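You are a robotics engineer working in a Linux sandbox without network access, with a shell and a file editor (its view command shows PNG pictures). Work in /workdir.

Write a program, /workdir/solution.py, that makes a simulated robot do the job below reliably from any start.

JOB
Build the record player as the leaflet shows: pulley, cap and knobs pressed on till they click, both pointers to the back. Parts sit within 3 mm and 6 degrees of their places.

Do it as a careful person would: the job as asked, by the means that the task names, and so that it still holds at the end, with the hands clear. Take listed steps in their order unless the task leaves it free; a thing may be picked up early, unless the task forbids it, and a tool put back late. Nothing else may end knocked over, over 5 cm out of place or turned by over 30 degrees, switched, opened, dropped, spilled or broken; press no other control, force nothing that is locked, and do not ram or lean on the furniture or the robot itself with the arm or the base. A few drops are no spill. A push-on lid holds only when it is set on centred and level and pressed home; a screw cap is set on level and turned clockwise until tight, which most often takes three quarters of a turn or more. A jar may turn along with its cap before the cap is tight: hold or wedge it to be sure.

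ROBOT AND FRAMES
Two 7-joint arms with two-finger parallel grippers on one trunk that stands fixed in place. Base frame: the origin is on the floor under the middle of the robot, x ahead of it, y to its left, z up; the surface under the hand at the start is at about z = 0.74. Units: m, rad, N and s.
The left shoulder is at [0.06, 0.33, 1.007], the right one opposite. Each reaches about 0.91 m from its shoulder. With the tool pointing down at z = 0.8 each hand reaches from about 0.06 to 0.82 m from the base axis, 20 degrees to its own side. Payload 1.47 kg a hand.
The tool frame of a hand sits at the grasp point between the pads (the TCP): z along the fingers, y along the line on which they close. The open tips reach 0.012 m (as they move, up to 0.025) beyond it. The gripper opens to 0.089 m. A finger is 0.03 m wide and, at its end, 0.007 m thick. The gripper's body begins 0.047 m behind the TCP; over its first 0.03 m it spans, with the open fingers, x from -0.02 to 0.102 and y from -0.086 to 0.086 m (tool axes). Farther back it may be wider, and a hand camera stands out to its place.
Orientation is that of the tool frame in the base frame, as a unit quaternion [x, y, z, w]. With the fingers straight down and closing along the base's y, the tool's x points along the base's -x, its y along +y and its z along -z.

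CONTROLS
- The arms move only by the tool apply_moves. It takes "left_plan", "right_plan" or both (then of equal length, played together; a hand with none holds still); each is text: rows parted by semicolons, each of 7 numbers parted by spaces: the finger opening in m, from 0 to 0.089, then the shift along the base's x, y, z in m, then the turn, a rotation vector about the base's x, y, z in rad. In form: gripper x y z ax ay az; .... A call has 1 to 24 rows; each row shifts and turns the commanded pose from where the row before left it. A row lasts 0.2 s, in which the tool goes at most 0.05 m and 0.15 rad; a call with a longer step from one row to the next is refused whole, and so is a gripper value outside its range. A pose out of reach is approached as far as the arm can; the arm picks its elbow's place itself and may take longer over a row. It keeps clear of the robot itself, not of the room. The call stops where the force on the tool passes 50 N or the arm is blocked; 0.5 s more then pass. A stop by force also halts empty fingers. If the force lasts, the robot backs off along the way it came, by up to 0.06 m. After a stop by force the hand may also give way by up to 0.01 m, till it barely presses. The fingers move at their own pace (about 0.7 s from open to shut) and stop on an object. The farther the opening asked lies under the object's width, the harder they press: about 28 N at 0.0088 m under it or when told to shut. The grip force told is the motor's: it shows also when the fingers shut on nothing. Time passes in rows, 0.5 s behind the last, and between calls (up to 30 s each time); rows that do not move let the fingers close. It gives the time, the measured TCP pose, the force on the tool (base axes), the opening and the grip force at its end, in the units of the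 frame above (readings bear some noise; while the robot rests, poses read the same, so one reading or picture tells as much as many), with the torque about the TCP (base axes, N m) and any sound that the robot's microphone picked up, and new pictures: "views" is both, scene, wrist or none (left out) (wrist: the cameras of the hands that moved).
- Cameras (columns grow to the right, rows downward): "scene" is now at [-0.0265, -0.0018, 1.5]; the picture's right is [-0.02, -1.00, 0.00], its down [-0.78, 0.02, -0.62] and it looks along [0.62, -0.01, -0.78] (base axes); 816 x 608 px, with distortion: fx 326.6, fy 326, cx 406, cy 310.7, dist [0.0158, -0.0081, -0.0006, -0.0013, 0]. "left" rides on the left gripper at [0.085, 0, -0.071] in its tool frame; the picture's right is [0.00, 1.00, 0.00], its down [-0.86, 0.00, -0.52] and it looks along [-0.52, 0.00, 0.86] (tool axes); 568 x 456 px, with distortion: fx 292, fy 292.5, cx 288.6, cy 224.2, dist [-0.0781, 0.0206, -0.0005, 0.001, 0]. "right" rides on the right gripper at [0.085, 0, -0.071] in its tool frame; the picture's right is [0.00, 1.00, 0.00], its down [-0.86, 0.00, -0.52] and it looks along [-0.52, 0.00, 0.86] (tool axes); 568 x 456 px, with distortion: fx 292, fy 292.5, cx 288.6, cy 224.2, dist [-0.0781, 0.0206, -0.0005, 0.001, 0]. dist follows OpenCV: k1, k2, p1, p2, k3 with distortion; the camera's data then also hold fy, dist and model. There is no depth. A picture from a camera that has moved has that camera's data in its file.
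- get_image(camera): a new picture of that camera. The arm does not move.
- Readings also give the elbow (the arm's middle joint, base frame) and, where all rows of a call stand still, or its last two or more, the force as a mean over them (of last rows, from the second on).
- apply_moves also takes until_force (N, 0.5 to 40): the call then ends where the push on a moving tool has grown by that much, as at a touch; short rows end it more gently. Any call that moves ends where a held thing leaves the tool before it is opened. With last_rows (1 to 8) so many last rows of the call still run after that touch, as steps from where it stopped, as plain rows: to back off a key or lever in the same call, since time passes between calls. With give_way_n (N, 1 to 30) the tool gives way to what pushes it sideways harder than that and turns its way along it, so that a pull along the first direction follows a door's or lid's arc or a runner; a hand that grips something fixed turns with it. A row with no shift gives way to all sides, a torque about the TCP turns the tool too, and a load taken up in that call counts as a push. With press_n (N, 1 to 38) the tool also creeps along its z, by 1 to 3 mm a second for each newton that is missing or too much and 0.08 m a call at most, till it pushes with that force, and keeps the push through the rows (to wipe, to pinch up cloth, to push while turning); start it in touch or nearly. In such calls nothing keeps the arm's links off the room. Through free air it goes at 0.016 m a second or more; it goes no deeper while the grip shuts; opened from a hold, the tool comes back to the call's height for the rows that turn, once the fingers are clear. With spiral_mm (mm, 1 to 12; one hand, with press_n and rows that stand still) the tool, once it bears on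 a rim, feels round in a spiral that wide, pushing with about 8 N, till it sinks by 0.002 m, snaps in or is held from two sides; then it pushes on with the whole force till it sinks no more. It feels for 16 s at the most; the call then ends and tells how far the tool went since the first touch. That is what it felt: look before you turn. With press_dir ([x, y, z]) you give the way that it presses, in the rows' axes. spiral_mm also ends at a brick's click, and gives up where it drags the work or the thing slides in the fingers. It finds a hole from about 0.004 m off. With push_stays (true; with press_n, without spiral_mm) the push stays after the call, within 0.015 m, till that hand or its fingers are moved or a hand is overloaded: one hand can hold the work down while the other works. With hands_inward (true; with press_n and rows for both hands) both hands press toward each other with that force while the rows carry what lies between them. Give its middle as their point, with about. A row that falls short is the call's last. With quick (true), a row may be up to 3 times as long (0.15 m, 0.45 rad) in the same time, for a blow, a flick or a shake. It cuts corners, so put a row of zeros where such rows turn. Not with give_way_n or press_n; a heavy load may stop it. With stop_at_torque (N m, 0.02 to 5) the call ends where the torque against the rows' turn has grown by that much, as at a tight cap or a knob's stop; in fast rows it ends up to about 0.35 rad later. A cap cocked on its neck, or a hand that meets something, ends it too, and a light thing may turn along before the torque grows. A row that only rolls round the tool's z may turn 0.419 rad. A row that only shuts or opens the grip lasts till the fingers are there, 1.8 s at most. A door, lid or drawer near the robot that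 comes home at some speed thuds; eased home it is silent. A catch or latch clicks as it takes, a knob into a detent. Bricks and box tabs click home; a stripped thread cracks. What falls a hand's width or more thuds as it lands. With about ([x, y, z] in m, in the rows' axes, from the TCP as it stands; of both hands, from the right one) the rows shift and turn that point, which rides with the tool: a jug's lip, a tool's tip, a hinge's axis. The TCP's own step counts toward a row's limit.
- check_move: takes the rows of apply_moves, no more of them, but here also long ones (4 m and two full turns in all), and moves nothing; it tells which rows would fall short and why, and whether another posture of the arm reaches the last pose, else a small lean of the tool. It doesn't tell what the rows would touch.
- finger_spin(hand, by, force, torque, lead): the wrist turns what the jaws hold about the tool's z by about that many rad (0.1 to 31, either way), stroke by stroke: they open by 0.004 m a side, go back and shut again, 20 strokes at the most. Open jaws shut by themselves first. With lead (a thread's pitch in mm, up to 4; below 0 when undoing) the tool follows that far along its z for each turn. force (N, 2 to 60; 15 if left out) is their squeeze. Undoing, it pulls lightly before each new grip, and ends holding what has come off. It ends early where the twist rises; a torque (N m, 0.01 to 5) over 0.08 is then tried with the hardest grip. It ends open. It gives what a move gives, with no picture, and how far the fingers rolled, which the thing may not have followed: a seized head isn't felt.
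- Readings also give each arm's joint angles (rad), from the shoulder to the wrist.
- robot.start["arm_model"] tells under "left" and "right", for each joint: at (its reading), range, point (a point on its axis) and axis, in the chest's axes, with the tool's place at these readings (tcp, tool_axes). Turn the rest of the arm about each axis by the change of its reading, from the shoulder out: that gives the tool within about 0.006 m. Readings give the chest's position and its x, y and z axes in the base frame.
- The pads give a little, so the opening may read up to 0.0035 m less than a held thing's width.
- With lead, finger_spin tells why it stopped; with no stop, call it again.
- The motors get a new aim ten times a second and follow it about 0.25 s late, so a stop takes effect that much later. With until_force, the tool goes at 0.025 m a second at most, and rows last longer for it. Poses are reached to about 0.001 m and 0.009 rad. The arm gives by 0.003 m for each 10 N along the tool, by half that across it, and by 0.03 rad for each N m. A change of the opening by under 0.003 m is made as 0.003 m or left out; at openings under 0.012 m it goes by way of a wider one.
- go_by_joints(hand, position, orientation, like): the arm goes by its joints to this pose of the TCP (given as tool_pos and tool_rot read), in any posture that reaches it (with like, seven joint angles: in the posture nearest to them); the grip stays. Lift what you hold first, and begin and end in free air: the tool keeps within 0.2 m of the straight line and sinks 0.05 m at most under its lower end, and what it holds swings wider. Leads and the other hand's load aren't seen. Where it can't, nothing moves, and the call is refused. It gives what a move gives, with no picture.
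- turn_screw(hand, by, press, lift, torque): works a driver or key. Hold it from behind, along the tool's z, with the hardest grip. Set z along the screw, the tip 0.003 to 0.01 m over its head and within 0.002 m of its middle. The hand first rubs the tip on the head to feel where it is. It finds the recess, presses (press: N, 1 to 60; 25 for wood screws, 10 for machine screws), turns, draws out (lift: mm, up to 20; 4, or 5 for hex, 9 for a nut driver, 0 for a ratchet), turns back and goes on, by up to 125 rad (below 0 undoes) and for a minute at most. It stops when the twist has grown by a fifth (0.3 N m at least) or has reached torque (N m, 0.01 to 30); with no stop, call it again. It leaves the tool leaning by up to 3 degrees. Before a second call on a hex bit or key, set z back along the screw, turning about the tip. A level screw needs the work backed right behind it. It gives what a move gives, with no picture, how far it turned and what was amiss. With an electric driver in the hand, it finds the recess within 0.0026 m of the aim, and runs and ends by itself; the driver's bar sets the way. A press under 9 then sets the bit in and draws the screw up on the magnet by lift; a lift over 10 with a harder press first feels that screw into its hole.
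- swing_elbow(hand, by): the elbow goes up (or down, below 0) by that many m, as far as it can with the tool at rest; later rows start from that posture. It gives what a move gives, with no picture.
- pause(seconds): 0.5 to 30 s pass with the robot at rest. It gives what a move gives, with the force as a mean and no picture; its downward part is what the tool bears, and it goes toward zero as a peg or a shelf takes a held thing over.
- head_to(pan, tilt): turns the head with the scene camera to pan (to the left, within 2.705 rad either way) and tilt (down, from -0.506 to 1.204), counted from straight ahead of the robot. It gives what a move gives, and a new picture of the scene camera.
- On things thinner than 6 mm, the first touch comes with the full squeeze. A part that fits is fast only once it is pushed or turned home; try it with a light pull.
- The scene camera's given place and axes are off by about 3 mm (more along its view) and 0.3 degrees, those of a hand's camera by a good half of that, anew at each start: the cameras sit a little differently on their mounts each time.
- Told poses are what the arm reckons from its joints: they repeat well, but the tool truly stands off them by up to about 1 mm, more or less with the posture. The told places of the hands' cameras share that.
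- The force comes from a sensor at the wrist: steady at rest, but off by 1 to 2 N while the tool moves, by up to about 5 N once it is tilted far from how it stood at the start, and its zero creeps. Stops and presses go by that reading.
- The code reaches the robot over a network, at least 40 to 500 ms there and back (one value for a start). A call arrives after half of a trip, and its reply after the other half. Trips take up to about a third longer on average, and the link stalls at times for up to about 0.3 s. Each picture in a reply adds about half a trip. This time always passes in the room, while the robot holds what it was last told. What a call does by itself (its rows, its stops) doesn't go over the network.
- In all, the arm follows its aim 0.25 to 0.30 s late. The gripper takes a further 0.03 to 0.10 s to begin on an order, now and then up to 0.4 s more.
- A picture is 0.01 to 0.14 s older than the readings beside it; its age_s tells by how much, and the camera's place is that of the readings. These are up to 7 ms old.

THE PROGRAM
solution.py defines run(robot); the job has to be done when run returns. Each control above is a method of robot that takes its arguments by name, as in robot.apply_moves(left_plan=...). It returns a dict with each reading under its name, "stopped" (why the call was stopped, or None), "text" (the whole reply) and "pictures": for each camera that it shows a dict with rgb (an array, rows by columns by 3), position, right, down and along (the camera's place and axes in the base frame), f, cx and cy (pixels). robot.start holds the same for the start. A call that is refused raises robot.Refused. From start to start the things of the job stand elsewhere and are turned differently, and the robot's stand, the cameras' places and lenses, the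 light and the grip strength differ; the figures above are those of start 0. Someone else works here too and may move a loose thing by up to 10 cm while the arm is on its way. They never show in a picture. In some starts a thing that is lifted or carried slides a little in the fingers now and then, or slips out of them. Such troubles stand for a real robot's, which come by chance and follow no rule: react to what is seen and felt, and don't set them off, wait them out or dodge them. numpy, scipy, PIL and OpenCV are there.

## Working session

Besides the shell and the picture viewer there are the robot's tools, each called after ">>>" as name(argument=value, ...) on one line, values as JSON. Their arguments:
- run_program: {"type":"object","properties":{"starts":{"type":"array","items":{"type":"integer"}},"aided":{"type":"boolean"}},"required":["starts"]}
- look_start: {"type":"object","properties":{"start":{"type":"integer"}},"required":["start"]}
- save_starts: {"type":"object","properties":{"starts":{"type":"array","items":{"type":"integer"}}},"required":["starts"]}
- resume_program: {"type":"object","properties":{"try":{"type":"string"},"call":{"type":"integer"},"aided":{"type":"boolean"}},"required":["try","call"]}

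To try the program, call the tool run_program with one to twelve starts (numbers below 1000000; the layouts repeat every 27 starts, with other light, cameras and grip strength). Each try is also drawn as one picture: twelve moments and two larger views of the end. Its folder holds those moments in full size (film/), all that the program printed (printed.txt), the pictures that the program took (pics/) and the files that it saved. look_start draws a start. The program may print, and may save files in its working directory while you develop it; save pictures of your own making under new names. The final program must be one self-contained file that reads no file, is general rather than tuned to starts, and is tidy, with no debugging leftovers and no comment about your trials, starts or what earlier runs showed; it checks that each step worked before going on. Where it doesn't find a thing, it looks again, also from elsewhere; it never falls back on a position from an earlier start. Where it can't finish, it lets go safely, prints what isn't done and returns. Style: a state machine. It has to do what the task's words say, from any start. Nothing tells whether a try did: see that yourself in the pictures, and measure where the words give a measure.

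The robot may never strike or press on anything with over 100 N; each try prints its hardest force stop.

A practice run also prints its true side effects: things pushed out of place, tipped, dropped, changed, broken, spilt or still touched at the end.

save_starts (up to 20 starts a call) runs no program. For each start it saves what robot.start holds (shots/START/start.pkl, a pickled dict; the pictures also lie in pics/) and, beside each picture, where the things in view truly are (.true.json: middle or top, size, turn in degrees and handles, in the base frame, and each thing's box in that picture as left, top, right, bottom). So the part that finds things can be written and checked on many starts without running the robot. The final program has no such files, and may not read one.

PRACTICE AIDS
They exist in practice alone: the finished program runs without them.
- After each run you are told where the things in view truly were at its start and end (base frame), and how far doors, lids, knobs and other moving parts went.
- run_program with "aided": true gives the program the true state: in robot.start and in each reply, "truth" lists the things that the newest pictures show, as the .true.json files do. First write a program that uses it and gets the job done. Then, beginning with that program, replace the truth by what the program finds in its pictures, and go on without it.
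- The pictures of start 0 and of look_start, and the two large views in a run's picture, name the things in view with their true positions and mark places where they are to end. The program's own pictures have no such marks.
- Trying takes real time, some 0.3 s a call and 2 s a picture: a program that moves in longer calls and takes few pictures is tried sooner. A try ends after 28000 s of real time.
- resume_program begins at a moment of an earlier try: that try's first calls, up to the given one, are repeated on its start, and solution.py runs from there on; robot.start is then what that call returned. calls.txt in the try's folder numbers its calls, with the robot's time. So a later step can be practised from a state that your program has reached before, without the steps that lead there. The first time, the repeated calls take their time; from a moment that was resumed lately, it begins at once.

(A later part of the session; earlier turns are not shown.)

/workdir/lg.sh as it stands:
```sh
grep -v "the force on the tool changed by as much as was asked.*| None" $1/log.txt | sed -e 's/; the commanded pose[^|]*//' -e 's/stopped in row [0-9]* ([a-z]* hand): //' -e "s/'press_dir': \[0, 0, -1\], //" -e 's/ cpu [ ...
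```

```bash
cd /workdir && bash lg.sh runs/034_start209 230 | grep -v "check:" | sed -n '/pickup arm/,$p' | head -60; echo; bash lg.sh runs/034_start200 230 | grep -v "check:" | grep -A14 "LOCATE platter" | head -60
```

```text
#219 t324 LOCATE pickup arm -> PLAN at (105.6,-424.4,-71.1) tilt 1.6 yaw -26.5 merit 214 share 0.59 true-off (-0.5,0.2,-0.3) tilt 2 yaw -116.0
#227 t335 PLAN pickup arm -> PICK right SEAT w22 take (-26.5,0.0,-0.0) put (-0.0,1.6,-0.0) at (66.0,-100.0,24.0) lean 0 cost 0.3 grasp (0.0,0.0,-8.8)
#229 t335 PICK pickup arm -> CARRY width 22.1 hover share 0.51 shift (-0.2,-0.1,-0.0)
#237 t349 CARRY pickup arm -> SEAT width 21.6 true-off (8.8,-15.0,-14.5) tilt 16 yaw -76.0
      #243 {'press_n': 10, 'spiral_mm': 4} | it sank and bears again, or is held from two sides| None
#240 t354 SEAT pickup arm -> CHECK end (8.8,-6.5,1.5)
#247 t376 CHECK pickup arm -> LOCATE at (64.7,-99.2,24.8) tilt 7.9 yaw 5.2 merit -142 share 0.10 true-off (75.3,-56.0,-92.0) tilt 179 yaw 135.0
#260 t395 LOCATE pickup arm -> PLAN at (127.9,-126.2,-34.5) tilt 179.1 yaw 44.9 merit 111 share 0.56 true-off (0.2,-0.6,-0.4) tilt 179 yaw 135.0 cpu 5
#266 t402 PLAN pickup arm -> PICK right stage w6 take (44.9,0.0,-0.0) put (4.2,80.3,-24.4) at (-167.4,200.0,89.8) lean 98 cost 60.0 grasp (104.9,-0.0,-10.0)
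#268 t402 PICK pickup arm -> CARRY width 6.7 hover share 0.59 shift (0.3,-0.6,0.0)
#276 t415 CARRY pickup arm -> STAGE width 6.7 true-off (0.1,0.1,-0.9) tilt 98 yaw 94.0
#280 t424 STAGE pickup arm -> LOCATE end (0.9,0.5,0.4)
      #285 {} | None | thud
#283 t429 LOCATE pickup arm -> PLAN at (-97.4,185.4,-49.4) tilt 89.5 yaw -50.3 merit 91 share 0.44 true-off (-0.5,0.6,0.1) tilt 90 yaw 130.0
#292 t448 PLAN pickup arm -> PICK left stage w6 take (-50.5,0.0,-10.0) put (-90.7,-0.4,51.5) at (-160.9,-118.0,-54.9) lean 28 cost 26.4 grasp (40.0,5.6,-4.4)
#296 t458 PICK pickup arm -> CARRY width 6.7 hover share 0.55 shift (0.3,0.1,-0.0)
#304 t468 CARRY pickup arm -> STAGE width 6.7 true-off (-0.2,0.2,0.2) tilt 28 yaw 178.0
#307 t474 STAGE pickup arm -> LOCATE end (0.4,-0.3,-0.3)
#310 t479 LOCATE pickup arm -> PLAN at (-159.6,-118.4,-48.9) tilt 90.7 yaw -90.5 merit 138 share 0.51 true-off (-0.6,0.2,-0.2) tilt 90 yaw 90.0
#316 t485 PLAN pickup arm -> PICK left stage w6 take (-90.1,0.0,15.0) put (-90.1,0.0,15.7) at (-167.5,-117.9,-48.6) lean 90 cost 55.0 grasp (40.0,5.5,-5.2)
#318 t485 PICK pickup arm -> CARRY width 6.7 hover share 0.52 shift (-0.1,-0.1,-0.0)
#326 t498 CARRY pickup arm -> STAGE width 6.7 true-off (-0.5,0.2,0.5) tilt 90 yaw 93.0
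#329 t502 STAGE pickup arm -> LOCATE end (0.4,-0.0,-0.7)
#332 t507 LOCATE pickup arm -> PLAN at (-167.1,-118.1,-49.2) tilt 90.7 yaw -90.3 merit 161 share 0.53 true-off (0.1,-0.0,0.2) tilt 90 yaw 90.0
#338 t513 PLAN pickup arm -> PICK right stage w6 take (89.9,0.0,-10.0) put (69.9,-0.0,-10.7) at (-166.7,204.3,-48.4) lean 90 cost 52.1 grasp (-40.0,-5.6,-6.1)
#342 t522 PICK pickup arm -> CARRY width 6.7 hover share 0.58 shift (-0.0,-0.1,0.0)
#350 t532 CARRY pickup arm -> STAGE width 6.7 true-off (0.7,-0.2,-0.7) tilt 90 yaw 62.0
#353 t538 STAGE pickup arm -> LOCATE end (-0.5,0.1,2.8)
#356 t543 LOCATE pickup arm -> PLAN at (-166.8,204.0,-49.0) tilt 90.4 yaw -110.3 merit 101 share 0.45 true-off (-0.4,0.3,-0.4) tilt 90 yaw 70.0
#362 t550 PLAN pickup arm -> PICK right stage w6 take (69.4,5.0,10.0) put (89.3,5.3,-52.4) at (-160.9,200.0,-54.9) lean 28 cost 24.8 grasp (-39.7,-5.6,-5.8)
#364 t550 PICK pickup arm -> CARRY width 6.7 hover share 0.46 shift (0.2,0.0,0.1)
#372 t564 CARRY pickup arm -> STAGE width 6.7 true-off (0.3,-0.3,-0.3) tilt 26 yaw 177.0
#375 t569 STAGE pickup arm -> LOCATE end (0.6,0.2,-0.8)
#378 t574 LOCATE pickup arm -> PLAN at (-169.0,200.7,-59.3) tilt 2.7 yaw -97.4 merit 197 share 0.57 true-off (0.2,-0.1,-0.6) tilt 3 yaw 173.0
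#384 t582 PLAN pickup arm -> PICK right SEAT w22 take (-97.4,0.0,0.4) put (0.0,-2.6,-0.0) at (66.0,-100.0,24.0) lean 0 cost 3.1 grasp (-0.0,0.0,-8.8)
#386 t582 PICK pickup arm -> CARRY width 22.1 hover share 0.67 shift (0.3,0.1,-0.0)
#395 t601 CARRY pickup arm -> SEAT width 22.1 true-off (-0.3,0.1,-0.5) tilt 1 yaw -91.0
#398 t607 SEAT pickup arm -> CHECK end (-0.3,0.2,0.6)
#404 t615 CHECK pickup arm -> LOCATE at (65.9,-99.8,25.2) tilt 0.6 yaw -0.5 merit 249 share 0.65 true-off (-0.3,-0.1,-1.3) tilt 0 yaw -91.0
#410 t620 LOCATE counterweight -> PLAN at (96.7,-196.9,-60.0) tilt 0.0 yaw -114.1 merit 41 share 0.57 true-off (0.0,0.2,-0.8) tilt 0 yaw 81.0
#416 t627 PLAN counterweight -> PICK right SEAT w22 take (-51.7,0.0,0.0) put (8.3,0.0,0.0) at (95.0,-100.0,33.0) lean 0 cost 1.1 grasp (-0.0,0.0,-4.2)
#418 t627 PICK counterweight -> CARRY width 22.1 hover share 0.75 shift (0.0,0.3,-0.0)
#427 t642 CARRY counterweight -> SEAT width 22.1 true-off (-0.7,0.5,-0.1) tilt 0 yaw 141.0
#430 t647 SEAT counterweight -> CHECK end (0.5,0.0,-0.1)
#433 t652 CHECK counterweight -> LOCATE at (95.2,-100.2,33.6) tilt 0.9 yaw -0.0 merit 48 share 0.62 true-off (-0.4,0.3,-0.3) tilt 0 yaw 141.0
#439 t656 LOCATE volume knob -> PLAN at (-49.9,240.0,-60.0) tilt 0.0 yaw -59.6 merit 106 share 0.77 true-off (-0.1,-0.4,-0.0) tilt 0 yaw -149.0
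#447 t668 PLAN volume knob -> PICK left SEAT w22 take (10.8,0.0,-0.0) put (70.3,-0.0,-0.0) at (-86.0,-52.0,3.0) lean 0 cost 0.9 grasp (0.0,0.0,-6.4)
#449 t668 PICK volume knob -> CARRY width 22.1 hover share 0.56 shift (0.1,0.0,0.0)
#457 t679 CARRY volume knob -> SEAT width 22.1 true-off (0.3,0.3,0.3) tilt 0 yaw -90.0
#460 t684 SEAT volume knob -> CHECK end (-0.2,-0.3,0.5)
#463 t689 CHECK volume knob -> PRESS at (-85.9,-52.6,5.3) tilt 0.2 yaw 0.1 merit 65 share 0.59 true-off (-0.3,0.2,-1.3) tilt 0 yaw -90.0
      #476 {'press_n': 26, 'press_dir': [0, 0, -1]} | None | snap
#469 t697 PRESS volume knob -> CHECK 
#477 t713 CHECK volume knob -> LOCATE at (-86.1,-52.1,3.8) tilt 0.3 yaw 1.1 merit 64 share 0.58 true-off (-0.2,0.1,-1.0) tilt 0 yaw -89.0
#483 t719 LOCATE speed knob -> PLAN at (-1.9,230.0,-60.0) tilt 0.0 yaw 147.6 merit 89 share 0.69 true-off (-0.1,-0.5,-0.0) tilt 0 yaw 57.0
#491 t731 PLAN speed knob -> PICK left SEAT w22 take (91.0,0.0,-0.0) put (-56.6,-0.0,-0.0) at (-86.0,116.0,3.0) lean 0 cost 0.8 grasp (0.0,0.0,-6.4)
#493 t731 PICK speed knob -> CARRY width 21.6 hover share 0.77 shift (-0.2,0.3,0.0)
#502 t746 CARRY speed knob -> SEAT width 21.6 true-off (-0.4,0.9,0.4) tilt 1 yaw -91.0
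#505 t752 SEAT speed knob -> CHECK end (-0.2,0.2,1.3)
#514 t764 CHECK speed knob -> PRESS at (-86.1,116.3,4.7) tilt 0.1 yaw -1.1 merit 61 share 0.57 true-off (-0.0,0.3,-0.7) tilt 0 yaw -91.0

#192 t289 LOCATE platter -> PLAN at (54.0,309.3,-60.0) tilt 0.0 yaw 135.2 merit 798 share 0.76 true-off (-0.6,0.6,0.3) tilt 0 yaw 143.0
#198 t297 PLAN platter -> PICK left SEAT w38 take (8.9,15.0,0.0) put (-11.1,15.0,0.0) at (5.0,35.0,8.0) lean 0 cost 3.8 grasp (-2.8,0.0,10.3)
#200 t297 PICK platter -> CARRY width 38.0 hover share 0.82 shift (-0.1,-0.3,0.1)
#208 t310 CARRY platter -> SEAT width 38.0 true-off (0.0,1.1,0.3) tilt 0 yaw 123.0
      #212 {'until_force': 2.5} | the held thing left the tool| None
#211 t315 SEAT platter TROUBLE it does not go onto its pin
#212 t317 RECOVER platter -> LOCATE  cpu 35
#226 t336 LOCATE platter -> PLAN at (5.2,34.9,8.5) tilt 0.2 yaw -85.2 merit 621 share 0.68 true-off (-0.6,0.9,-0.2) tilt 0 yaw 121.0
#233 t376 PLAN platter -> PICK left SEAT w38 take (-65.8,20.0,-0.0) put (-65.8,19.8,0.0) at (5.0,35.0,8.0) lean 0 cost 5.0 grasp (-13.4,0.0,7.7)
#235 t376 PICK platter -> CARRY width 37.7 hover share 0.84 shift (-0.3,0.1,-0.1)
#244 t393 CARRY platter -> SEAT width 37.7 true-off (-0.6,0.9,-0.3) tilt 0 yaw 121.0
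#247 t395 SEAT platter -> CHECK end (0.2,-0.0,0.1)
#250 t400 CHECK platter -> LOCATE at (5.3,35.4,8.2) tilt 0.1 yaw -0.1 merit 851 share 0.83 true-off (-0.7,0.5,0.0) tilt 0 yaw 121.0
#256 t406 LOCATE pickup arm -> PLAN at (19.3,-285.3,-58.4) tilt 7.1 yaw 90.2 merit 219 share 0.60 true-off (0.3,-0.2,-0.9) tilt 7 yaw 0.0
#264 t419 PLAN pickup arm -> PICK right SEAT w22 take (90.2,45.0,-0.1) put (0.0,37.9,-0.0) at (66.0,-100.0,24.0) lean 0 cost 11.1 grasp (-2.1,0.0,-3.7)
#266 t419 PICK pickup arm -> CARRY width 22.1 hover share 0.72 shift (-0.1,0.2,0.1)
      #277 {} | the held thing left the tool| None
#275 t440 CARRY pickup arm TROUBLE carrying failed: the held thing left the tool
#277 t443 RECOVER pickup arm -> LOCATE  cpu 6
#290 t457 LOCATE pickup arm -> PLAN at (18.0,-274.5,-58.8) tilt 6.7 yaw 89.7 merit 226 share 0.61 true-off (0.3,0.0,-1.0) tilt 7 yaw 0.0
#297 t472 PLAN pickup arm -> PICK right SEAT w22 take (89.6,45.0,-0.8) put (0.0,38.3,-0.0) at (66.0,-100.0,24.0) lean 0 cost 8.4 grasp (-4.5,0.0,-4.1)
#299 t472 PICK pickup arm -> CARRY width 22.1 hover share 0.74 shift (-0.0,0.2,0.1)
```

```bash
cd /workdir && cat src/c_models.py; cat src/f_hand.py
```

```text
# ------------------------------------------------- the things of the job

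DECK_HEIGHT = 0.811
BOARD, TABLE, TABLE_EDGE = -60 * MM, -71 * MM, -233 * MM
MOTOR, STUD, SPINDLE = (5, 93, 0), (-24, 84.7, 0), (5, 35, 0)
PILLAR, FORK, SPEED, VOLUME = (66, -100, 0), (-39, -100, 0), (-86, 116, 0), (-86, -52, 0)
PEG = (29, 0, 9)
CORNERS = [(1, 1), (1, -1), (-1, -1), (-1, 1), (1, 1)]


def add_arm_stand(shape, y, base, top):
    """A pillar with its pin and the fork that goes with it; top is the pillar's shoulder."""
    shape.cone(base, top, 11.9, at=(PILLAR[0], y, 0)).pin(top, top + 16.5, 4, 1.4, at=(PILLAR[0], y, 0))
    xs = (FORK[0] - 3, FORK[0] + 3)
    shape.block(xs, (y - 3, y + 3), (base, top + 10), step=3).block(xs, (y - 7.8, y + 7.8), (top + 10, top + 13))
    for side in (-1, 1):
        shape.block(xs, (y + side * 5.2, y + side * 7.8), (top + 13, top + 21.7))
    return shape


def deck_fittings():
    shape = Shape()
    shape.cone(0, 3.5, 5.9, at=MOTOR).pin(3.5, 15.8, 2, 0.8, at=MOTOR)
    shape.cone(1.8, 5.9, 4.7, at=STUD).pin(5.9, 21.9, 2.5, 0.9, at=STUD)
    shape.cone(0, 7.8, 8.8, at=SPINDLE).pin(7.8, 24.8, 5, 2, at=SPINDLE)
    for shaft in (SPEED, VOLUME):
        nut = yawed(np.arange(7) * 60 * DEG)[:, :, 0] * 7.1 + shaft
        shape.pin(2.9, 13.2, 2.9, 0.8, at=shaft).line(*(nut + 2.9 * Z))
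    strap = [(25.5 * x, 5.6 * y, 1.8) for x, y in CORNERS]
    shape.line(*Pose(yawed(40 * DEG), (-39.2, 71.9, 0))(np.array(strap)), step=2.5)
    return add_arm_stand(shape, PILLAR[1], 0, 24)


FITTINGS = deck_fittings()
BOARD_STAND = add_arm_stand(Shape(), -344, -60, -54)
LABEL = Shape(1).line(*[(-187.2 + 8.3 * x, 42.3 * y, -60) for x, y in CORNERS])
BASES = Shape(4).block((-110, 110), (-140, 140), (-60, 0)).block((-200, 140), (-390, 390), (-71, -60))


class Handle:
    """A place to grip a part, in mm: the line from start to end is to lie between the pads.

    They close along the given direction, or else from any side of that line. They stay above the
    part's own face at the height floor, or else above its lowest point; pitch limits the tool's lean.
    Where the part may turn between the pads, they may close from its width down to least.
    """

    def __init__(self, width, start, end, closing=None, floor=0, pitch=70, cost=0, least=None):
        start, end = np.array(start) * MM, np.array(end) * MM
        self.width, self.least = width * MM, (least or width) * MM
        self.closing, self.floor, self.pitch, self.cost = closing, floor * MM, pitch * DEG, cost
        self.middle, self.axis, self.half = (start + end) / 2, unit(end - start), length(end - start) / 2


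class Kind:
    """A kind of part. Its frame has the origin in the mouth of its bore and z along the bore.

    It goes depth mm onto its pin, may lie at these tilts, and counts as seen from the merit sure on.
    It may click home, have to be aimed, be the same from both ends, or be hollow underneath by so many mm.
    """

    def __init__(self, name, shape, handles, depth, sure, tilts=(), core=None,
                 clicks=False, aimed=False, reversible=False, hollow=0):
        self.name, self.shape, self.handles, self.sure, self.core = name, shape, handles, sure, core or shape
        self.depth, self.tilts, self.hollow = depth * MM, np.array(tilts) * DEG, hollow * MM
        self.clicks, self.aimed, self.reversible = clicks, aimed, reversible
        self.skin = shape.skin(4 * MM if len(shape.points) > 400 else 2 * MM)
        self.height, self.radius = self.skin[:, 2].max(), shape.halves[0, 0]
        self.middle, self.centre = Z * self.height / 2, (self.skin.min(0) + self.skin.max(0)) / 2


def round_handles(radius, band, height):
    return [Handle(2 * radius, band[0] * Z, band[1] * Z), Handle(height, 0 * Z, height * Z, closing=Z, cost=3)]


def arm_hub(tube):
    """The pickup arm's hub and tail, and its tube up to so far from the hub."""
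    shape = Shape().pin(0, 25, 11, 1).block((8, 40), (-7, 7), (4.8, 8.8)).pin(8.8, 21.3, 2.5, 0.8, at=(PEG[0], 0, 0))
    return shape.cone(-tube, -10, 3.1, at=(0, 0, 18.2), frame=rot(Y * 90 * DEG), rims=(), step=2.5)


def pickup_arm():
    shape = arm_hub(128)
    shape.block((-159.6, -128), (-7.8, 7.8), (12.7, 21.7)).block((-151.8, -146.8), (-20, -7.8), (20.4, 21.9))
    return shape.block((-156, -140), (-5, 5), (7, 12.7), drawn=False)


def add_boss(shape):
    """The boss in the middle of the platter."""
    return shape.cone(23.5, 36.2, 19.1, step=2).cone(36.2, 37.7, 19.1, 18.2, rims=(1,), step=2)


BOSS, HUB = add_boss(Shape(2)), Shape().pin(0, 25, 11, 1)

PULLEY = Kind("pulley", Shape(1).cone(0, 12, 6.5).cone(12, 15, 5, rims=(1,)).cone(15, 18, 3.8, rims=(1,)).ring(2.3, 0),
              round_handles(6.5, (0, 12), 18), depth=12, sure=27, tilts=(40, 90, 180), clicks=True)
WHEEL = Kind("idler wheel", Shape(2).cone(0.8, 9.2, 21.6).ring(16.5, 9.6).ring(3.1, 9.5),
             round_handles(21.5, (0, 9), 9), depth=16, sure=50, tilts=(15, 28), reversible=True)
CAP = Kind("cap", Shape(1).pin(0.2, 9.4, 7, 0.8).ring(2.8, 0),
           round_handles(7, (0, 8.7), 9.5), depth=6.7, sure=22, tilts=(40, 90, 180), clicks=True)
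PLATTER = Kind("platter", add_boss(Shape(4).cone(0, 20.9, 84.5).cone(20.9, 22.7, 80.1, rims=(1,))),
               [Handle(38, 23 * Z, 37 * Z, floor=23, pitch=30)], depth=17, sure=300, hollow=18)
ARM = Kind("pickup arm", pickup_arm(),
           [Handle(22, 0 * Z, 24 * Z, closing=Y, pitch=45), Handle(25, 0 * Z, 25 * Z, closing=Z, pitch=45, cost=3),
            *(Handle(6.2, (x - 12, 0, 18.2), (x + 12, 0, 18.2), pitch=25, cost=-x / 20) for x in (-40, -65, -95))],
           depth=16.5, sure=80, aimed=True, core=arm_hub(40))
WEIGHT = Kind("counterweight", Shape().cone(0.5, 14.6, 10.7).ring(3.2, 0.2).ring(3.2, 14.8),
              round_handles(11, (0, 15), 15), depth=12.3, sure=21, tilts=(42, 90), reversible=True)
KNOB = Kind("knob", Shape().cone(0, 17, 10.8, rims=(1,)).cone(17, 18, 10.8, 9.8, rims=(1,))
            .ring(14, 1.9).ring(3.3, 0),
            round_handles(11, (0, 17), 18), depth=10.2, sure=21, tilts=(38, 90, 180), clicks=True, aimed=True)
KINDS = [PULLEY, WHEEL, CAP, PLATTER, ARM, WEIGHT, KNOB]

# The leaflet's steps: what goes on, and where its origin ends up.
STEPS = [(kind, name, Pose(p=(np.array(place) + Z * z) * MM)) for kind, name, place, z in (
    (PULLEY, "pulley", MOTOR, 3.8), (WHEEL, "idler wheel", STUD, 6), (CAP, "cap", STUD, 15.2),
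    (PLATTER, "platter", SPINDLE, 8), (ARM, "pickup arm", PILLAR, 24),
    (WEIGHT, "counterweight", np.add(PILLAR, PEG), 24),
    (KNOB, "volume knob", VOLUME, 3), (KNOB, "speed knob", SPEED, 3))]


# -------------------------------------------------------------- the gripper

OPEN = 0.089
PAD_HALF, TIPS = 15 * MM, 20 * MM * Z
CAMERA = Pose(rot(-31.15 * DEG * Y) @ yawed(90 * DEG), (0.085, 0, -0.071))


def tip_reach(width):
    """How far the finger tips stand out beyond the tool's origin; they swing forward as they shut."""
    return np.sqrt(0.0547 ** 2 - (0.035 - (OPEN - width) / 2) ** 2) - 0.0293


@lru_cache(maxsize=None)
def gripper(opening, width):
    """The pads and the rest of a hand, open by so much and as long as it gets when it shuts to width."""
    inner, tip = opening / 2 / MM, tip_reach(width) / MM
    pads, body = Shape(), Shape()
    for side in (-1, 1):
        pads.block((-15, 15), (side * inner, side * (inner + 7)), (tip - 11, tip), drawn=False)
        pads.block((-15, 15), (side * inner, side * (inner + 12.5)), (tip - 40, tip - 11), drawn=False)
        body.block((-12, 12), (side * (inner + 3), side * (inner + 26)), (tip - 52, tip - 30), drawn=False)
        body.block((-16, 16), (side * (0.6 * inner + 8), side * (0.65 * inner + 58)), (-80, tip - 52), drawn=False)
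    body.block((-20, 27), (-52, 52), (-77, -47), drawn=False).block((-38, 38), (-52, 52), (-150, -77), drawn=False)
    body.block((-55, -28), (-18, 18), (-120, -80), drawn=False).block((38, 110), (-25, 25), (-150, -67), drawn=False)
    return pads, body.cone(-290, -150, 46, rims=())


# ------------------------------------------------------------------- hands

class Trouble(Exception):
    """A step did not go as it should; place, if given, is where things were not as expected."""

    def __init__(self, text, place=None):
        super().__init__(text)
        self.place = place


class Link:
    """The robot, with its latest readings and the number of clicks it has heard."""

    def __init__(self, robot):
        self.robot, self.reading, self.clicks = robot, robot.start, 0

    def call(self, control, **arguments):
        try:
            reply = getattr(self.robot, control)(**arguments)
        except self.robot.Refused as refusal:
            raise Trouble(f"{control} was refused: {refusal}") from refusal
        if "left_tool_pos" in reply:
            self.reading = reply
        self.clicks += any(sound in str(reply.get("heard", "")) for sound in ("snap", "click"))
        return reply


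class Hand:
    """One arm with its gripper and camera. Poses are the tool's, in the frame of the deck."""

    def __init__(self, link, side):
        self.link, self.side, self.sign = link, side, 1 if side == "left" else -1
        self.deck, self.mount = Pose(), np.zeros(6)
        self.aim, self.opening = self.told, OPEN
        self.tint, self.shunned = 0.0, []

    def read(self, name):
        return np.array(self.link.reading[f"{self.side}_{name}"])

    @property
    def told(self):
        return Pose(Rotation.from_quat(self.read("tool_rot")).as_matrix(), self.read("tool_pos"))

    @property
    def pose(self):
        return self.deck.inv @ self.told

    @property
    def aimed(self):
        """The pose that the arm was last told to take."""
        return self.deck.inv @ self.aim

    @property
    def width(self):
        return float(self.read("width"))

    @property
    def shoulder(self):
        return self.deck.inv(np.array([0.06, 0.33 * self.sign, 1.007]))

    @property
    def parking(self):
        return self.deck.inv @ Pose(tool_turn(0.0), (0.42, 0.66 * self.sign, 1.1))

    @property
    def tangled(self):
        """Whether shoulder or wrist have flipped over, which brings the joints near their ends."""
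        joints = self.read("joint angles")
        return max(abs(joints[2]), abs(joints[4])) > 1.7 or joints[5] < 0.1

    @property
    def knuckle(self):
        """The middle of the wrist in the tool's frame, as the arm now stands."""
        return yawed(self.sign * self.read("joint angles")[6]) @ (-0.076, 0, -0.247)

    def wrist(self, poses):
        """The ways from the shoulder to the last joint and to the middle of the wrist."""
        line = poses(-0.247 * Z) - self.shoulder
        return line, line - 0.076 * unit(line - (line * poses.axis).sum(-1)[..., None] * poses.axis)

    def strain(self, poses):
        """How awkward poses are for the arm: little for easy ones, infinite for those out of reach."""
        line, wrist = self.wrist(poses)
        reach, outward = length(wrist), unit(line * (1, 1, 0))
        bend = np.arccos(np.clip((reach ** 2 + 0.351 ** 2 - 0.298 ** 2) / (2 * 0.351 * reach), -1, 1))
        dip = bend + 13 * DEG - np.arcsin(wrist[..., 2] / reach)
        forearm = np.cos(dip)[..., None] * outward - np.sin(dip)[..., None] * Z
        above = np.sin(dip)[..., None] * outward + np.cos(dip)[..., None] * Z
        straight, folded_back = angle_between(forearm, poses.axis), (above * poses.axis).sum(-1)
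        twist = np.abs(wrap(tool_angles(poses.R)[0] - heading(line)))
        over = np.array([(reach - 0.56) / 0.075, (0.27 - reach) / 0.08, (twist - 110 * DEG) / (60 * DEG),
                         (35 * DEG - straight) / (20 * DEG), folded_back / 0.35]).clip(0)
        return np.where(over.max(0) > 1, np.inf, 4 * (over ** 2).sum(0) + 0.3 * twist)

    def state(self, pose):
        """Where a pose has the finger tips, and its angles; the azimuth is counted the way the wrist gets to it."""
        azimuth, pitch, roll = tool_angles(pose.R)
        outward = heading(pose(-0.247 * Z) - self.shoulder)
        if length(pose.p - self.pose.p) < 3 * MM and length(pose.minus(self.pose)[3:]) < 2 * DEG:
            outward += self.sign * self.read("joint angles")[6]
        return np.r_[pose(TIPS), outward + wrap(azimuth - outward), pitch, roll]

    def route(self, start, goal, relief, bulk, loaded):
        """Poses, one for each row, that lead from start to goal as low as bulk, the tool's points, may go.

        With a load the hand goes more slowly and keeps away from the table's edge.
        """
        def poses(states):
            return Pose(tool_turn(*states[:, 3:].T), states[:, :3]) @ Pose(p=-TIPS)

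        def rows(states, step):
            change = np.diff(states, axis=0)
            clock = np.r_[0, np.cumsum(np.maximum(length(change[:, :3]) / step, np.abs(change[:, 3:]).sum(1) / 0.14))]
            ticks = np.linspace(0, clock[-1], int(np.ceil(clock[-1] - 0.01)) + 1)[1:]
            return np.array([np.interp(ticks, clock, column) for column in states.T]).T

        first, last = self.state(start), self.state(goal)
        line = np.linspace(first, last, 40)
        if max(abs(first[4]), abs(last[4])) > 50 * DEG:
            # Swing round upright and lean only at the ends, or the wrist may fold over under the tool.
            line[:, 4] = np.linspace(*np.clip((first[4], last[4]), -10 * DEG, 10 * DEG), len(line))
            line = np.vstack([np.linspace(first, line[0], 12), line, np.linspace(line[-1], last, 12)])
        if loaded:
            from_ends = np.minimum(length(line[:, :2] - first[:2]), length(line[:, :2] - last[:2]))
            line[:, 0] += np.clip(TABLE_EDGE + 70 * MM - line[:, 0], 0, from_ends)
        wrist = self.wrist(poses(line))[1]
        stretch = length(wrist) - max(0.59, *length(wrist[[0, -1]]))
        line[:, :2] -= np.maximum(stretch, 0)[:, None] * unit(wrist[:, :2])
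        points = poses(line)(bulk)
        short = 12 * MM - np.minimum(relief.gap(points, 20), points[..., 2].min(1) - BOARD - 29 * MM)
        apart = length(line[:, None, :2] - line[:, :2]) + 0.1 * np.abs(line[:, None, 3:] - line[:, 3:]).sum(2)
        line[:, 2] = np.maximum(line[:, 2], (line[:, 2] + short - 0.7 * np.maximum(apart - 0.02, 0)).max(1))
        up, down = rows(np.array([first, line[0]]), 0.025), rows(np.array([line[-1], last]), 0.025)
        across = rows(line, 0.03 if loaded else 0.04)
        return poses(np.vstack([up, up[-1:], across, line[-1:] if len(down) else down, down, last]))

    def plan(self, start, poses):
        """The rows that take the commanded pose from start through poses."""
        poses = self.deck @ poses
        steps = poses.minus(Pose.join([start, poses[:-1]]))
        return ";".join(" ".join(f"{value:.6f}" for value in (self.opening, *step)) for step in steps)

    def can_follow(self, poses):
        """Ask the robot whether a chain of poses is in reach from where the hand is."""
        picked = np.unique(np.linspace(0, len(poses) - 1, 24).round().astype(int))
        try:
            reply = self.link.call("check_move", **{f"{self.side}_plan": self.plan(self.aim, poses[picked])})
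        except Trouble:
            return False
        return "fall short" not in reply["text"]

    def follow(self, poses, **options):
        """Go through poses, a row for each. Gives why the arm stopped, or None."""
        for k in range(0, len(poses), 24):
            chunk = poses[k:k + 24]
            reply = self.link.call("apply_moves", **{f"{self.side}_plan": self.plan(self.aim, chunk)}, **options)
            self.aim = self.deck @ chunk[-1]
            miss = self.told.minus(self.aim)
            pressed = reply["stopped"] or "press_n" in options
            settled = not pressed and length(miss[:3]) < 2 * MM and length(miss[3:]) < DEG
            self.aim = self.aim.moved(*(miss * (0.3 if settled else 1)).reshape(2, 3))
            if reply["stopped"]:
                return reply["stopped"]
            if not pressed and (length(miss[:3]) > 8 * MM or length(miss[3:]) > 4 * DEG):
                return "the arm fell short"
        return None

    def slide(self, goal, step=0.02, **options):
        """Go to a near pose in a straight line."""
        start = self.aimed
        change = goal.minus(start)
        count = max(1, int(np.ceil(max(length(change[:3]) / step, length(change[3:]) / 0.1))))
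        shares = np.arange(1, count + 1)[:, None] / count
        return self.follow(start.moved(shares * change[:3], shares * change[3:]), **options)

    def rise(self, height, step=0.02):
        return self.slide(self.aimed.raised(height), step)

    def feel(self, goal, force=2.5):
        """Go slowly to a pose. Tells whether the tool met something on the way."""
        return bool(self.slide(goal, 4 * MM, until_force=force))

    def hold_still(self, rows=1, **options):
        return self.follow(Pose.join([self.aimed] * rows), **options)

    def press(self, force, **options):
        return self.hold_still(6, press_n=force, press_dir=[0, 0, -1], **options)

    def grip(self, opening):
        self.opening = np.clip(opening, 0, OPEN)
        self.hold_still()

    def untangle(self):
        """Go by the joints to the parking place, in the arm's plain posture."""
        told = self.deck @ self.parking
        self.link.call("go_by_joints", hand=self.side, position=told.p.tolist(),
                       orientation=Rotation.from_matrix(told.R).as_quat().tolist(),
                       like=[-0.74, 0.25, 0, 1.6, 0, 1.3, -0.74])
        self.aim = self.told

    def look(self):
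        return View(self.link.call("get_image", camera=self.side)["pictures"][self.side], self)
```

```bash
cd /workdir && cat src/d_view.py src/k_cell.py; cat runs/033_start209/pics/288_right.json
```

```text
# ------------------------------------------------------------------- sight

CHANCE = 0.3


def sample(image, pixels):
    """The image's values at pixels of any batch shape."""
    count = pixels.size // 2
    table = np.resize(pixels.astype(np.float32), (count // 256 + 1, 256, 2))
    values = cv2.remap(image, table, None, cv2.INTER_LINEAR, borderMode=cv2.BORDER_REPLICATE)
    return values.reshape((-1,) + image.shape[2:])[:count].reshape(pixels.shape[:-1] + image.shape[2:])


def edge_strength(contrast):
    """From 0 for no edge to 1 for a clear one."""
    return contrast ** 2 / (contrast ** 2 + 1)


class View:
    """A picture with the place of its camera."""

    def __init__(self, picture, hand=None):
        self.rgb, self.lens = picture["rgb"], np.array(picture["dist"])
        self.focal, self.centre = np.array([picture["f"], picture["fy"]]), np.array([picture["cx"], picture["cy"]])
        self.camera = Pose(np.array([picture["right"], picture["down"], picture["along"]]).T, picture["position"])
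        if hand:
            self.hand, self.told, self.width = hand, hand.told, hand.width
            self.place()

    def place(self):
        """Put tool and camera where the hand's calibration has them."""
        self.tool = self.hand.deck.inv @ self.told
        self.camera = self.tool @ CAMERA.moved(*self.hand.mount.reshape(2, 3))

    def project(self, points, camera=None):
        camera = self.camera if camera is None else camera
        local = (points - camera.p) @ camera.R
        flat = local[..., :2] / np.maximum(local[..., 2:], MM)
        x, y = flat[..., 0], flat[..., 1]
        k1, k2, p1, p2, k3 = self.lens
        r2 = np.minimum(x * x + y * y, 3)
        scale = 1 + r2 * (k1 + r2 * (k2 + r2 * k3))
        bent = np.stack([x * scale + 2 * p1 * x * y + p2 * (r2 + 2 * x * x),
                         y * scale + 2 * p2 * x * y + p1 * (r2 + 2 * y * y)], -1)
        return np.clip(bent * self.focal + self.centre, -1e4, 1e4)

    def project_edges(self, points, tangents):
        """Pixels of edge points and the edges' normals in the picture."""
        pixels = self.project(points)
        along = unit(self.project(points + 0.1 * MM * tangents) - pixels)
        return pixels, along[..., ::-1] * (1, -1)

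    @cached_property
    def clear(self):
        """Where the picture is not covered by the hand itself."""
        mask = np.ones(self.rgb.shape[:2], np.uint8)
        width = round(self.width, 3)
        pads, body = gripper(width, width)
        camera = self.tool.inv @ self.camera
        for solid in pads.skins(1.0) + body.skins(1.0)[:5]:
            cv2.fillConvexPoly(mask, cv2.convexHull(self.project(solid, camera).round().astype(np.int32)), 0)
        return cv2.erode(mask, np.ones((5, 5), np.uint8), borderValue=0)

    def shows(self, points, pixels=None):
        """Which points are in the picture and hidden by neither hand nor plinth."""
        pixels = self.project(points) if pixels is None else pixels
        shown = (sample(self.clear, pixels) > 0) & (points[:, 2] > TABLE - MM)
        if shown.any():
            shown[shown] = ~BASES.hides(points[shown] + MM * Z, self.camera.p)
        return shown

    @cached_property
    def label(self):
        """Masks of the board's label and of its border, which must not be taken for edges of a part."""
        face, border = np.zeros((2,) + self.rgb.shape[:2], np.uint8)
        pixels = self.project(LABEL.points[self.shows(LABEL.points)]).round().astype(np.int32)
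        if len(pixels):
            cv2.fillConvexPoly(face, cv2.convexHull(pixels), 1)
            cv2.polylines(border, [cv2.convexHull(pixels)], True, 1, 2)
        return face, border

    @cached_property
    def gradient(self):
        """Gradients of brightness and colour along columns and along rows; 1 is a fair edge for this camera."""
        stroke = 2 * int(1.3 * MM * self.focal[0] / length(self.camera.p - LABEL.points[0])) + 3
        unlettered = cv2.morphologyEx(self.rgb, cv2.MORPH_CLOSE, np.ones((stroke, stroke), np.uint8))
        image = np.where(self.label[0][..., None], unlettered, self.rgb).astype(np.float32)
        level = 32 * (cv2.GaussianBlur(image.mean(2), (0, 0), 2.5)[..., None] + 50)
        image = cv2.GaussianBlur(image @ np.float32([[0.58, 0.9, 1], [0.58, 0.9, -1], [0.58, -1.8, 0]]), (0, 0), 0.5)
        gx, gy = cv2.Scharr(image, -1, 1, 0) / level, cv2.Scharr(image, -1, 0, 1) / level
        fair = 0.02 + 3 * np.median(np.abs(gx[..., 0]))
        return gx / fair, gy / fair

    @cached_property
    def edge_maps(self):
        """For eight directions of the normal, how clear an edge lies at or beside each pixel, up to 255."""
        gx, gy = self.gradient
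        xx, xy, yy = (gx * gx).sum(2), (gx * gy).sum(2), (gy * gy).sum(2)
        maps = []
        for c, s in yawed(np.arange(8) * np.pi / 8)[:, :2, 0].astype(np.float32):
            across = np.abs(c * c * xx + 2 * c * s * xy + s * s * yy)
            strength = edge_strength(np.maximum(np.sqrt(across) - 1.5 * np.sqrt(np.abs(xx + yy - across)), 0))
            maps.append(cv2.blur(cv2.dilate(strength * self.clear, np.ones((2, 2))), (2, 2), anchor=(0, 0)))
        return (np.where(self.label[1], CHANCE, np.array(maps)) * 255).astype(np.uint8)

    def roundness(self, size):
        """How strongly edges of different directions gather within size of each pixel."""
        gx, gy = self.gradient
        tensor = np.dstack([(gx * gx).sum(2), (gx * gy).sum(2), (gy * gy).sum(2)])
        tensor *= (self.clear / (tensor[..., 0] + tensor[..., 2] + 2.5))[..., None]
        spread = size * self.focal[0] / max(self.camera.p[2] - BOARD, 0.1)
        xx, xy, yy = np.moveaxis(cv2.GaussianBlur(tensor, (0, 0), spread), 2, 0)
        weaker = xx + yy - np.hypot(xx - yy, 2 * xy)
        return (weaker - np.median(weaker)) * np.float32(spread)

    def colours(self, points):
        return sample(self.rgb, self.project(points[self.shows(points)])).astype(float)

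    def yellowness(self, points):
        """At those points that are in view and not too bright or dark to tell."""
        colours = self.colours(points)
        _, green, blue = colours[(colours.max(1) < 250) & (colours.max(1) > 40)].T + 5
        return np.log(green / blue)

    def vote(self, points, tangents, shifts):
        """For each set of edge points and each shift of it, the summed edges under it; and its points in view."""
        pixels, normals = self.project_edges(points, tangents)
        middle = points.reshape(-1, 3).mean(0)
        jumps = (self.project(middle + shifts) - self.project(middle)).round().astype(int)
        _, rows, columns = self.edge_maps.shape
        shown = sample(self.clear, pixels) > 0
        pixels = pixels.round().astype(np.int32)
        layers = (heading(normals) * 8 / np.pi).round().astype(np.int32) % 8
        index = (layers * rows + pixels[..., 1]) * columns + pixels[..., 0]
        jumps = jumps[:, 1] * columns + jumps[:, 0]
        votes = [self.edge_maps.take(row[mask, None] + jumps, mode="clip").sum(0, dtype=np.int32)
                 for row, mask in zip(index, shown)]
        return np.array(votes) / 255, shown.sum(-1)

    def match(self, pixels, normals, blur):
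        """For each pixel, how far along its normal the best edge lies, and how good it is."""
        steps = np.arange(-2.5 * blur - 1, 2.5 * blur + 1.01, 0.5)
        gx, gy = (sample(g, pixels[:, None] + steps[:, None] * normals[:, None]) for g in self.gradient)
        nx, ny = normals.T[:, :, None, None]
        across, along = length(gx * nx + gy * ny), length(gx * ny - gy * nx)
        peaks = (across[:, 1:-1] >= across[:, :-2]) & (across[:, 1:-1] > across[:, 2:])
        nearness = np.exp(-steps ** 2 / 2 / blur ** 2)
        worth = peaks * (edge_strength(np.maximum(across - 1.5 * along, 0)) * nearness)[:, 1:-1]
        rows, best = np.arange(len(pixels)), worth.argmax(1)
        before, peak, after = (across[rows, best + k] for k in range(3))
        fraction = np.clip((before - after) / (before - 2 * peak + after - 1e-9) / 2, -0.5, 0.5)
        return steps[best + 1] + fraction / 2, worth[rows, best]

    def equations(self, shape, pose, blur):
        """Normal equations for the shift and turn that bring a shape onto the picture's edges.

        The last two values are the summed worth of its matches and the number of points tried.
        The worth falls where edges of some direction are missing, as they are along a table's edge.
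        """
        points, tangents = shape.outline(pose.inv(self.camera.p))
        points = pose(points)
        pixels, normals = self.project_edges(points, tangents @ pose.R.T)
        shown = self.shows(points, pixels)
        if shown.sum() < 8:
            return np.zeros((6, 6)), np.zeros(6), 0.0, 0
        points, pixels, normals = points[shown], pixels[shown], normals[shown]
        offsets, worth = self.match(pixels, normals, blur)
        worth = np.where(sample(self.label[1], pixels + offsets[:, None] * normals), CHANCE * worth, worth)
        by_shift = ((self.project(points + 1e-6 * np.eye(3)[:, None]) - pixels) * normals).sum(2).T / 1e-6
        jacobian = np.hstack([by_shift, np.cross(points - pose.p, by_shift)])
        weighted = jacobian.T * worth
        facing = (normals @ yawed(np.arange(8) * np.pi / 8)[:, :2, 0].T) ** 4
        weakest = ((worth @ facing + worth.mean()) / (facing.sum(0) + 1)).min()
        return weighted @ jacobian, weighted @ offsets, (worth.sum() + weakest * len(points)) / 2, len(points)


def solve(terms, basis, doubt, current, slack):
    """One least-squares step for unknowns that move a shape in several views.

    terms are the views' equations, basis tells for each view what the unknowns do to the shape,
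    doubt is how far they may stray and current how far they have. Each view also has a small
    shift of its own, since the arm's readings err a little with its posture; slack is updated.
    """
    size = len(doubt)
    doubt = np.r_[doubt, np.full(slack.size, 0.3 * MM)]
    H, g = np.diag(doubt ** -2.0), -np.r_[current, slack.ravel()] * doubt ** -2.0
    for k, (term, B) in enumerate(zip(terms, basis)):
        J = np.hstack([B, np.zeros((6, slack.size))])
        J[:3, size + 3 * k:size + 3 * k + 3] = np.eye(3)
        H, g = H + J.T @ term[0] @ J, g + J.T @ term[1]
    step = np.linalg.solve(H, g)
    slack += step[size:].reshape(-1, 3)
    return step[:size]


def fit(shape, start, views, blurs=(3, 2, 1.5, 1, 1), doubt=(5 * MM, 20 * DEG), basis=np.eye(6)):
    """Move a shape from start onto the views' edges.

    Gives its pose, the share of its edges that is matched and the number of points in view.
    """
    pose, strayed, slack = start, np.zeros(6), np.zeros((len(views), 3))
    doubt = np.repeat(doubt, 6 // len(doubt))
    for blur in blurs:
        terms = [view.equations(shape, pose.moved(shift), blur) for view, shift in zip(views, slack)]
        step = solve(terms, [basis] * len(views), doubt, strayed, slack)
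        pose, strayed = pose.moved(*(basis @ step).reshape(2, 3)), strayed + step
    worth, count = sum(term[2] for term in terms), sum(term[3] for term in terms)
    return pose, worth / max(count, 1), count


def square(reach, step):
    """Level shifts on a grid."""
    line = np.arange(-round(reach / step), round(reach / step) + 1) * step
    return lattice(line, line, [0.0])


def align(view, reach, turns):
    """The pose of the deck's fittings that suits one picture best, by a coarse and a fine search."""
    pose, (points, tangents) = Pose(), FITTINGS.outline(view.camera.p)
    for scale in (1, 0.3):
        yaw, farther = combinations(np.multiply(turns, scale), np.arange(-3, 4) * 3 * MM * scale)
        poses = pose @ Pose(yawed(yaw), np.outer(farther, view.camera.axis))
        shifts = square(reach * scale, reach * scale / 16)
        votes, shown = view.vote(poses(points), Pose(poses.R)(tangents), shifts)
        best, shift = np.unravel_index((votes / (shown[:, None] + 1)).argmax(), votes.shape)
        pose = poses[best].moved(shifts[shift])
    return pose


def calibrate(hand, views):
    """Find where the deck lies for this hand and how its camera is mounted; gives each view's match."""
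    if len(views) == 1:
        rough = align(views[0], 24 * MM, np.arange(-2, 3) * 1.5 * DEG)
        hand.deck = hand.deck @ rough.raised(-rough.p[2])
        views[0].place()
    doubt = np.r_[8 * MM, 8 * MM, 0.7 * MM, 3 * DEG, np.repeat([2.5 * MM, 0.25 * DEG], 3)]
    start, slack = hand.deck, np.array([align(view, 12 * MM, [0.0]).p for view in views])
    for blur in (2, 2, 2, 1.5, 1, 1):
        terms, basis = [], []
        for view, shift in zip(views, slack):
            terms.append(view.equations(FITTINGS, Pose(p=shift), blur))
            axes = view.tool.R
            by_mount = np.block([[axes, np.cross(view.camera.p, axes.T).T], [0 * axes, axes]])
            basis.append(np.hstack([np.eye(6)[:, [0, 1, 2, 5]], -by_mount]))
        moved = hand.deck.minus(start)
        step = solve(terms, basis, doubt, np.r_[moved[:2], hand.deck.p[2] - DECK_HEIGHT, moved[5], hand.mount], slack)
        hand.deck, hand.mount = hand.deck @ Pose(yawed(step[3]), step[:3]), hand.mount + step[4:]
        for view in views:
            view.place()
    return [term[2] / max(term[3], 1) * (length(shift) < 2 * MM) for term, shift in zip(terms, slack)]


def find_deck(view):
    """The red deck's pose in the base frame from a picture of the scene camera, or None."""
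    cell = 4 * MM
    x, y = np.meshgrid(np.arange(0.1, 1.1, cell), np.arange(-0.7, 0.7, cell), indexing="ij")
    red, green, blue = np.moveaxis(sample(view.rgb, view.project(np.dstack([x, y, 0 * x + DECK_HEIGHT]))) + 5.0, 2, 0)
    redness = np.log(red * blue ** 0.5 / green ** 1.5)
    redness = np.clip(redness - np.median(redness), 0, 0.8)
    around = np.dstack([*np.mgrid[-52:53, -52:53], np.zeros((105, 105))]) * cell
    best, deck = 0.15, None
    for yaw in np.arange(-45, 45, 3) * DEG:
        outside = (np.abs(around @ yawed(yaw)) - (0.107, 0.137, 1)).max(2)
        inner, outer = (outside < 0) & (outside > -0.04), (outside >= 0) & (outside < 0.02)
        contrast = cv2.filter2D(redness, -1, inner / inner.sum() - outer / outer.sum())
        if contrast.max() > best:
            best, at = contrast.max(), contrast.argmax()
            deck = Pose(yawed(yaw), (x.flat[at], y.flat[at], DECK_HEIGHT))
    return deck


# ------------------------------------------------- both hands at the table

NO_LOAD = np.zeros((0, 3))


class Cell:
    """The two hands, and what is known of the things they move among."""

    def __init__(self, robot):
        self.link = Link(robot)
        self.hands = [Hand(self.link, side) for side in ("left", "right")]
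        self.relief, self.working = FIXED, None

    @staticmethod
    def bulk(load=NO_LOAD):
        """Points all over a hand and its load, in the tool's frame."""
        return np.vstack([shape.skin(0.02) for shape in gripper(OPEN, 0.0) + gripper(0.0, 0.0)] + [load])

    def route(self, hand, start, goal, load=NO_LOAD):
        return hand.route(start, goal, self.relief, self.bulk(load), len(load) > 0)

    def use(self, hand):
        """Take the other hand out of this one's way, and get this one's arm into good posture."""
        if self.working not in (None, hand):
            self.park(self.working)
        self.working = hand
        if hand.tangled:
            self.park(hand)

    def park(self, hand):
        """Take an empty hand away from the table."""
        if not hand.can_follow(self.route(hand, hand.pose, hand.parking)):
            hand.rise(max(0.2 - hand.pose.p[2], 0))
        if hand.follow(self.route(hand, hand.pose, hand.parking)) or hand.tangled:
            hand.untangle()

    def travel(self, hand, goal):
        stopped = hand.follow(self.route(hand, hand.pose, goal))
        if stopped:
            raise Trouble(f"the {hand.side} hand did not get through: {stopped}")

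    def reaches(self, move, from_here=False):
        """Ask the robot whether it can make a move. The hand shuns poses that it cannot get to."""
        hand = move.hand
        if not from_here:
            self.use(hand)
        path = Pose.join([self.route(hand, hand.pose, move.take.raised(HOVER))] * (not from_here) + [move.take])
        for goal, poses in ((move.take, path), (move.put, Pose.join([path, self.route(hand, move.take, move.put)]))):
            if not hand.can_follow(poses):
                hand.shunned.append(goal)
                return False
        return True

    def spares_wrist(self, hand, goal):
        """Whether the wrist stays clear of everything if the hand goes straight on to a near pose."""
        return self.relief.gap(goal(hand.knuckle[None]), 40) > 0.06

    def touch(self, hand, pose):
        """Feel down with shut fingers for something at a pose. Tells whether they rest on it."""
        self.use(hand)
        if hand.can_follow(Pose.join([self.route(hand, hand.pose, pose.raised(12 * MM)), pose])):
            hand.grip(0.0)
            self.travel(hand, pose.raised(12 * MM))
            if hand.feel(pose.raised(-4 * MM)):
                return True
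            hand.rise(HOVER)
        hand.shunned.append(pose)
        return False

    def viewpoints(self, hand, target, distance, pitch, earlier=()):
        """Tool poses that show a point, from about that distance and pitch, and their costs; the best first."""
        azimuths, pitches, scales = combinations(np.arange(0, 360, 15) * DEG, np.arange(-30, 41, 10) * DEG,
                                                 (1, 1.2, 1.45, 1.8))
        cameras = Pose(tool_turn(azimuths, pitches)) @ CAMERA
        rays = cameras.R @ (0, -np.sin(0.15), np.cos(0.15)) * (distance * scales)[:, None]
        poses = Pose(cameras.R, target - rays) @ CAMERA.inv
        turn = np.abs(wrap(azimuths - tool_angles(hand.pose.R)[0]))
        cost = (hand.strain(poses) + np.abs(pitches - pitch) / (12 * DEG) + 8 * (scales - 1)
                + turn / (60 * DEG) + length(poses.p - hand.pose.p) / 0.3)
        for view in earlier:
            apart = np.abs(wrap(azimuths - tool_angles(view.tool.R)[0]))
            cost += np.maximum(75 * DEG - apart, 0) / (12 * DEG)
        points = poses(self.bulk())
        sight = target - rays[:, None] * np.linspace(0.15, 1, 30)[:, None]
        cost[(self.relief.gap(points, 20) < 13 * MM) | (points[..., 2].min(1) < BOARD + 41 * MM)] = np.inf
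        cost[self.relief.gap(sight, 5) < 0] += 8
        order = np.argsort(cost)[:np.isfinite(cost).sum()]
        return poses[order], cost[order]

    def look_at(self, hand, target, distance, pitch, earlier=()):
        """A picture of a point, taken from another side than the earlier views; None if the hand gets no view."""
        self.use(hand)
        hand.opening = OPEN
        poses, _ = self.viewpoints(hand, np.array(target), distance, pitch, earlier)
        for k in range(0, min(len(poses), 24), 3):
            path = self.route(hand, hand.pose, poses[k])
            if hand.can_follow(path) and not hand.follow(path):
                return hand.look()
        return None
{"position": [0.6029, -0.055, 1.032], "right": [0.9663, -0.2575, 0.0015], "down": [-0.2207, -0.8247, 0.5208], "along": [-0.1328, -0.5036, -0.8537], "f": 292.0, "cx": 288.6, "cy": 224.2, "fy": 292.5, "dist": [-0.0781, 0.0206, -0.0005, 0.001, 0], "model": "radial", "age_s": 0.029}
```

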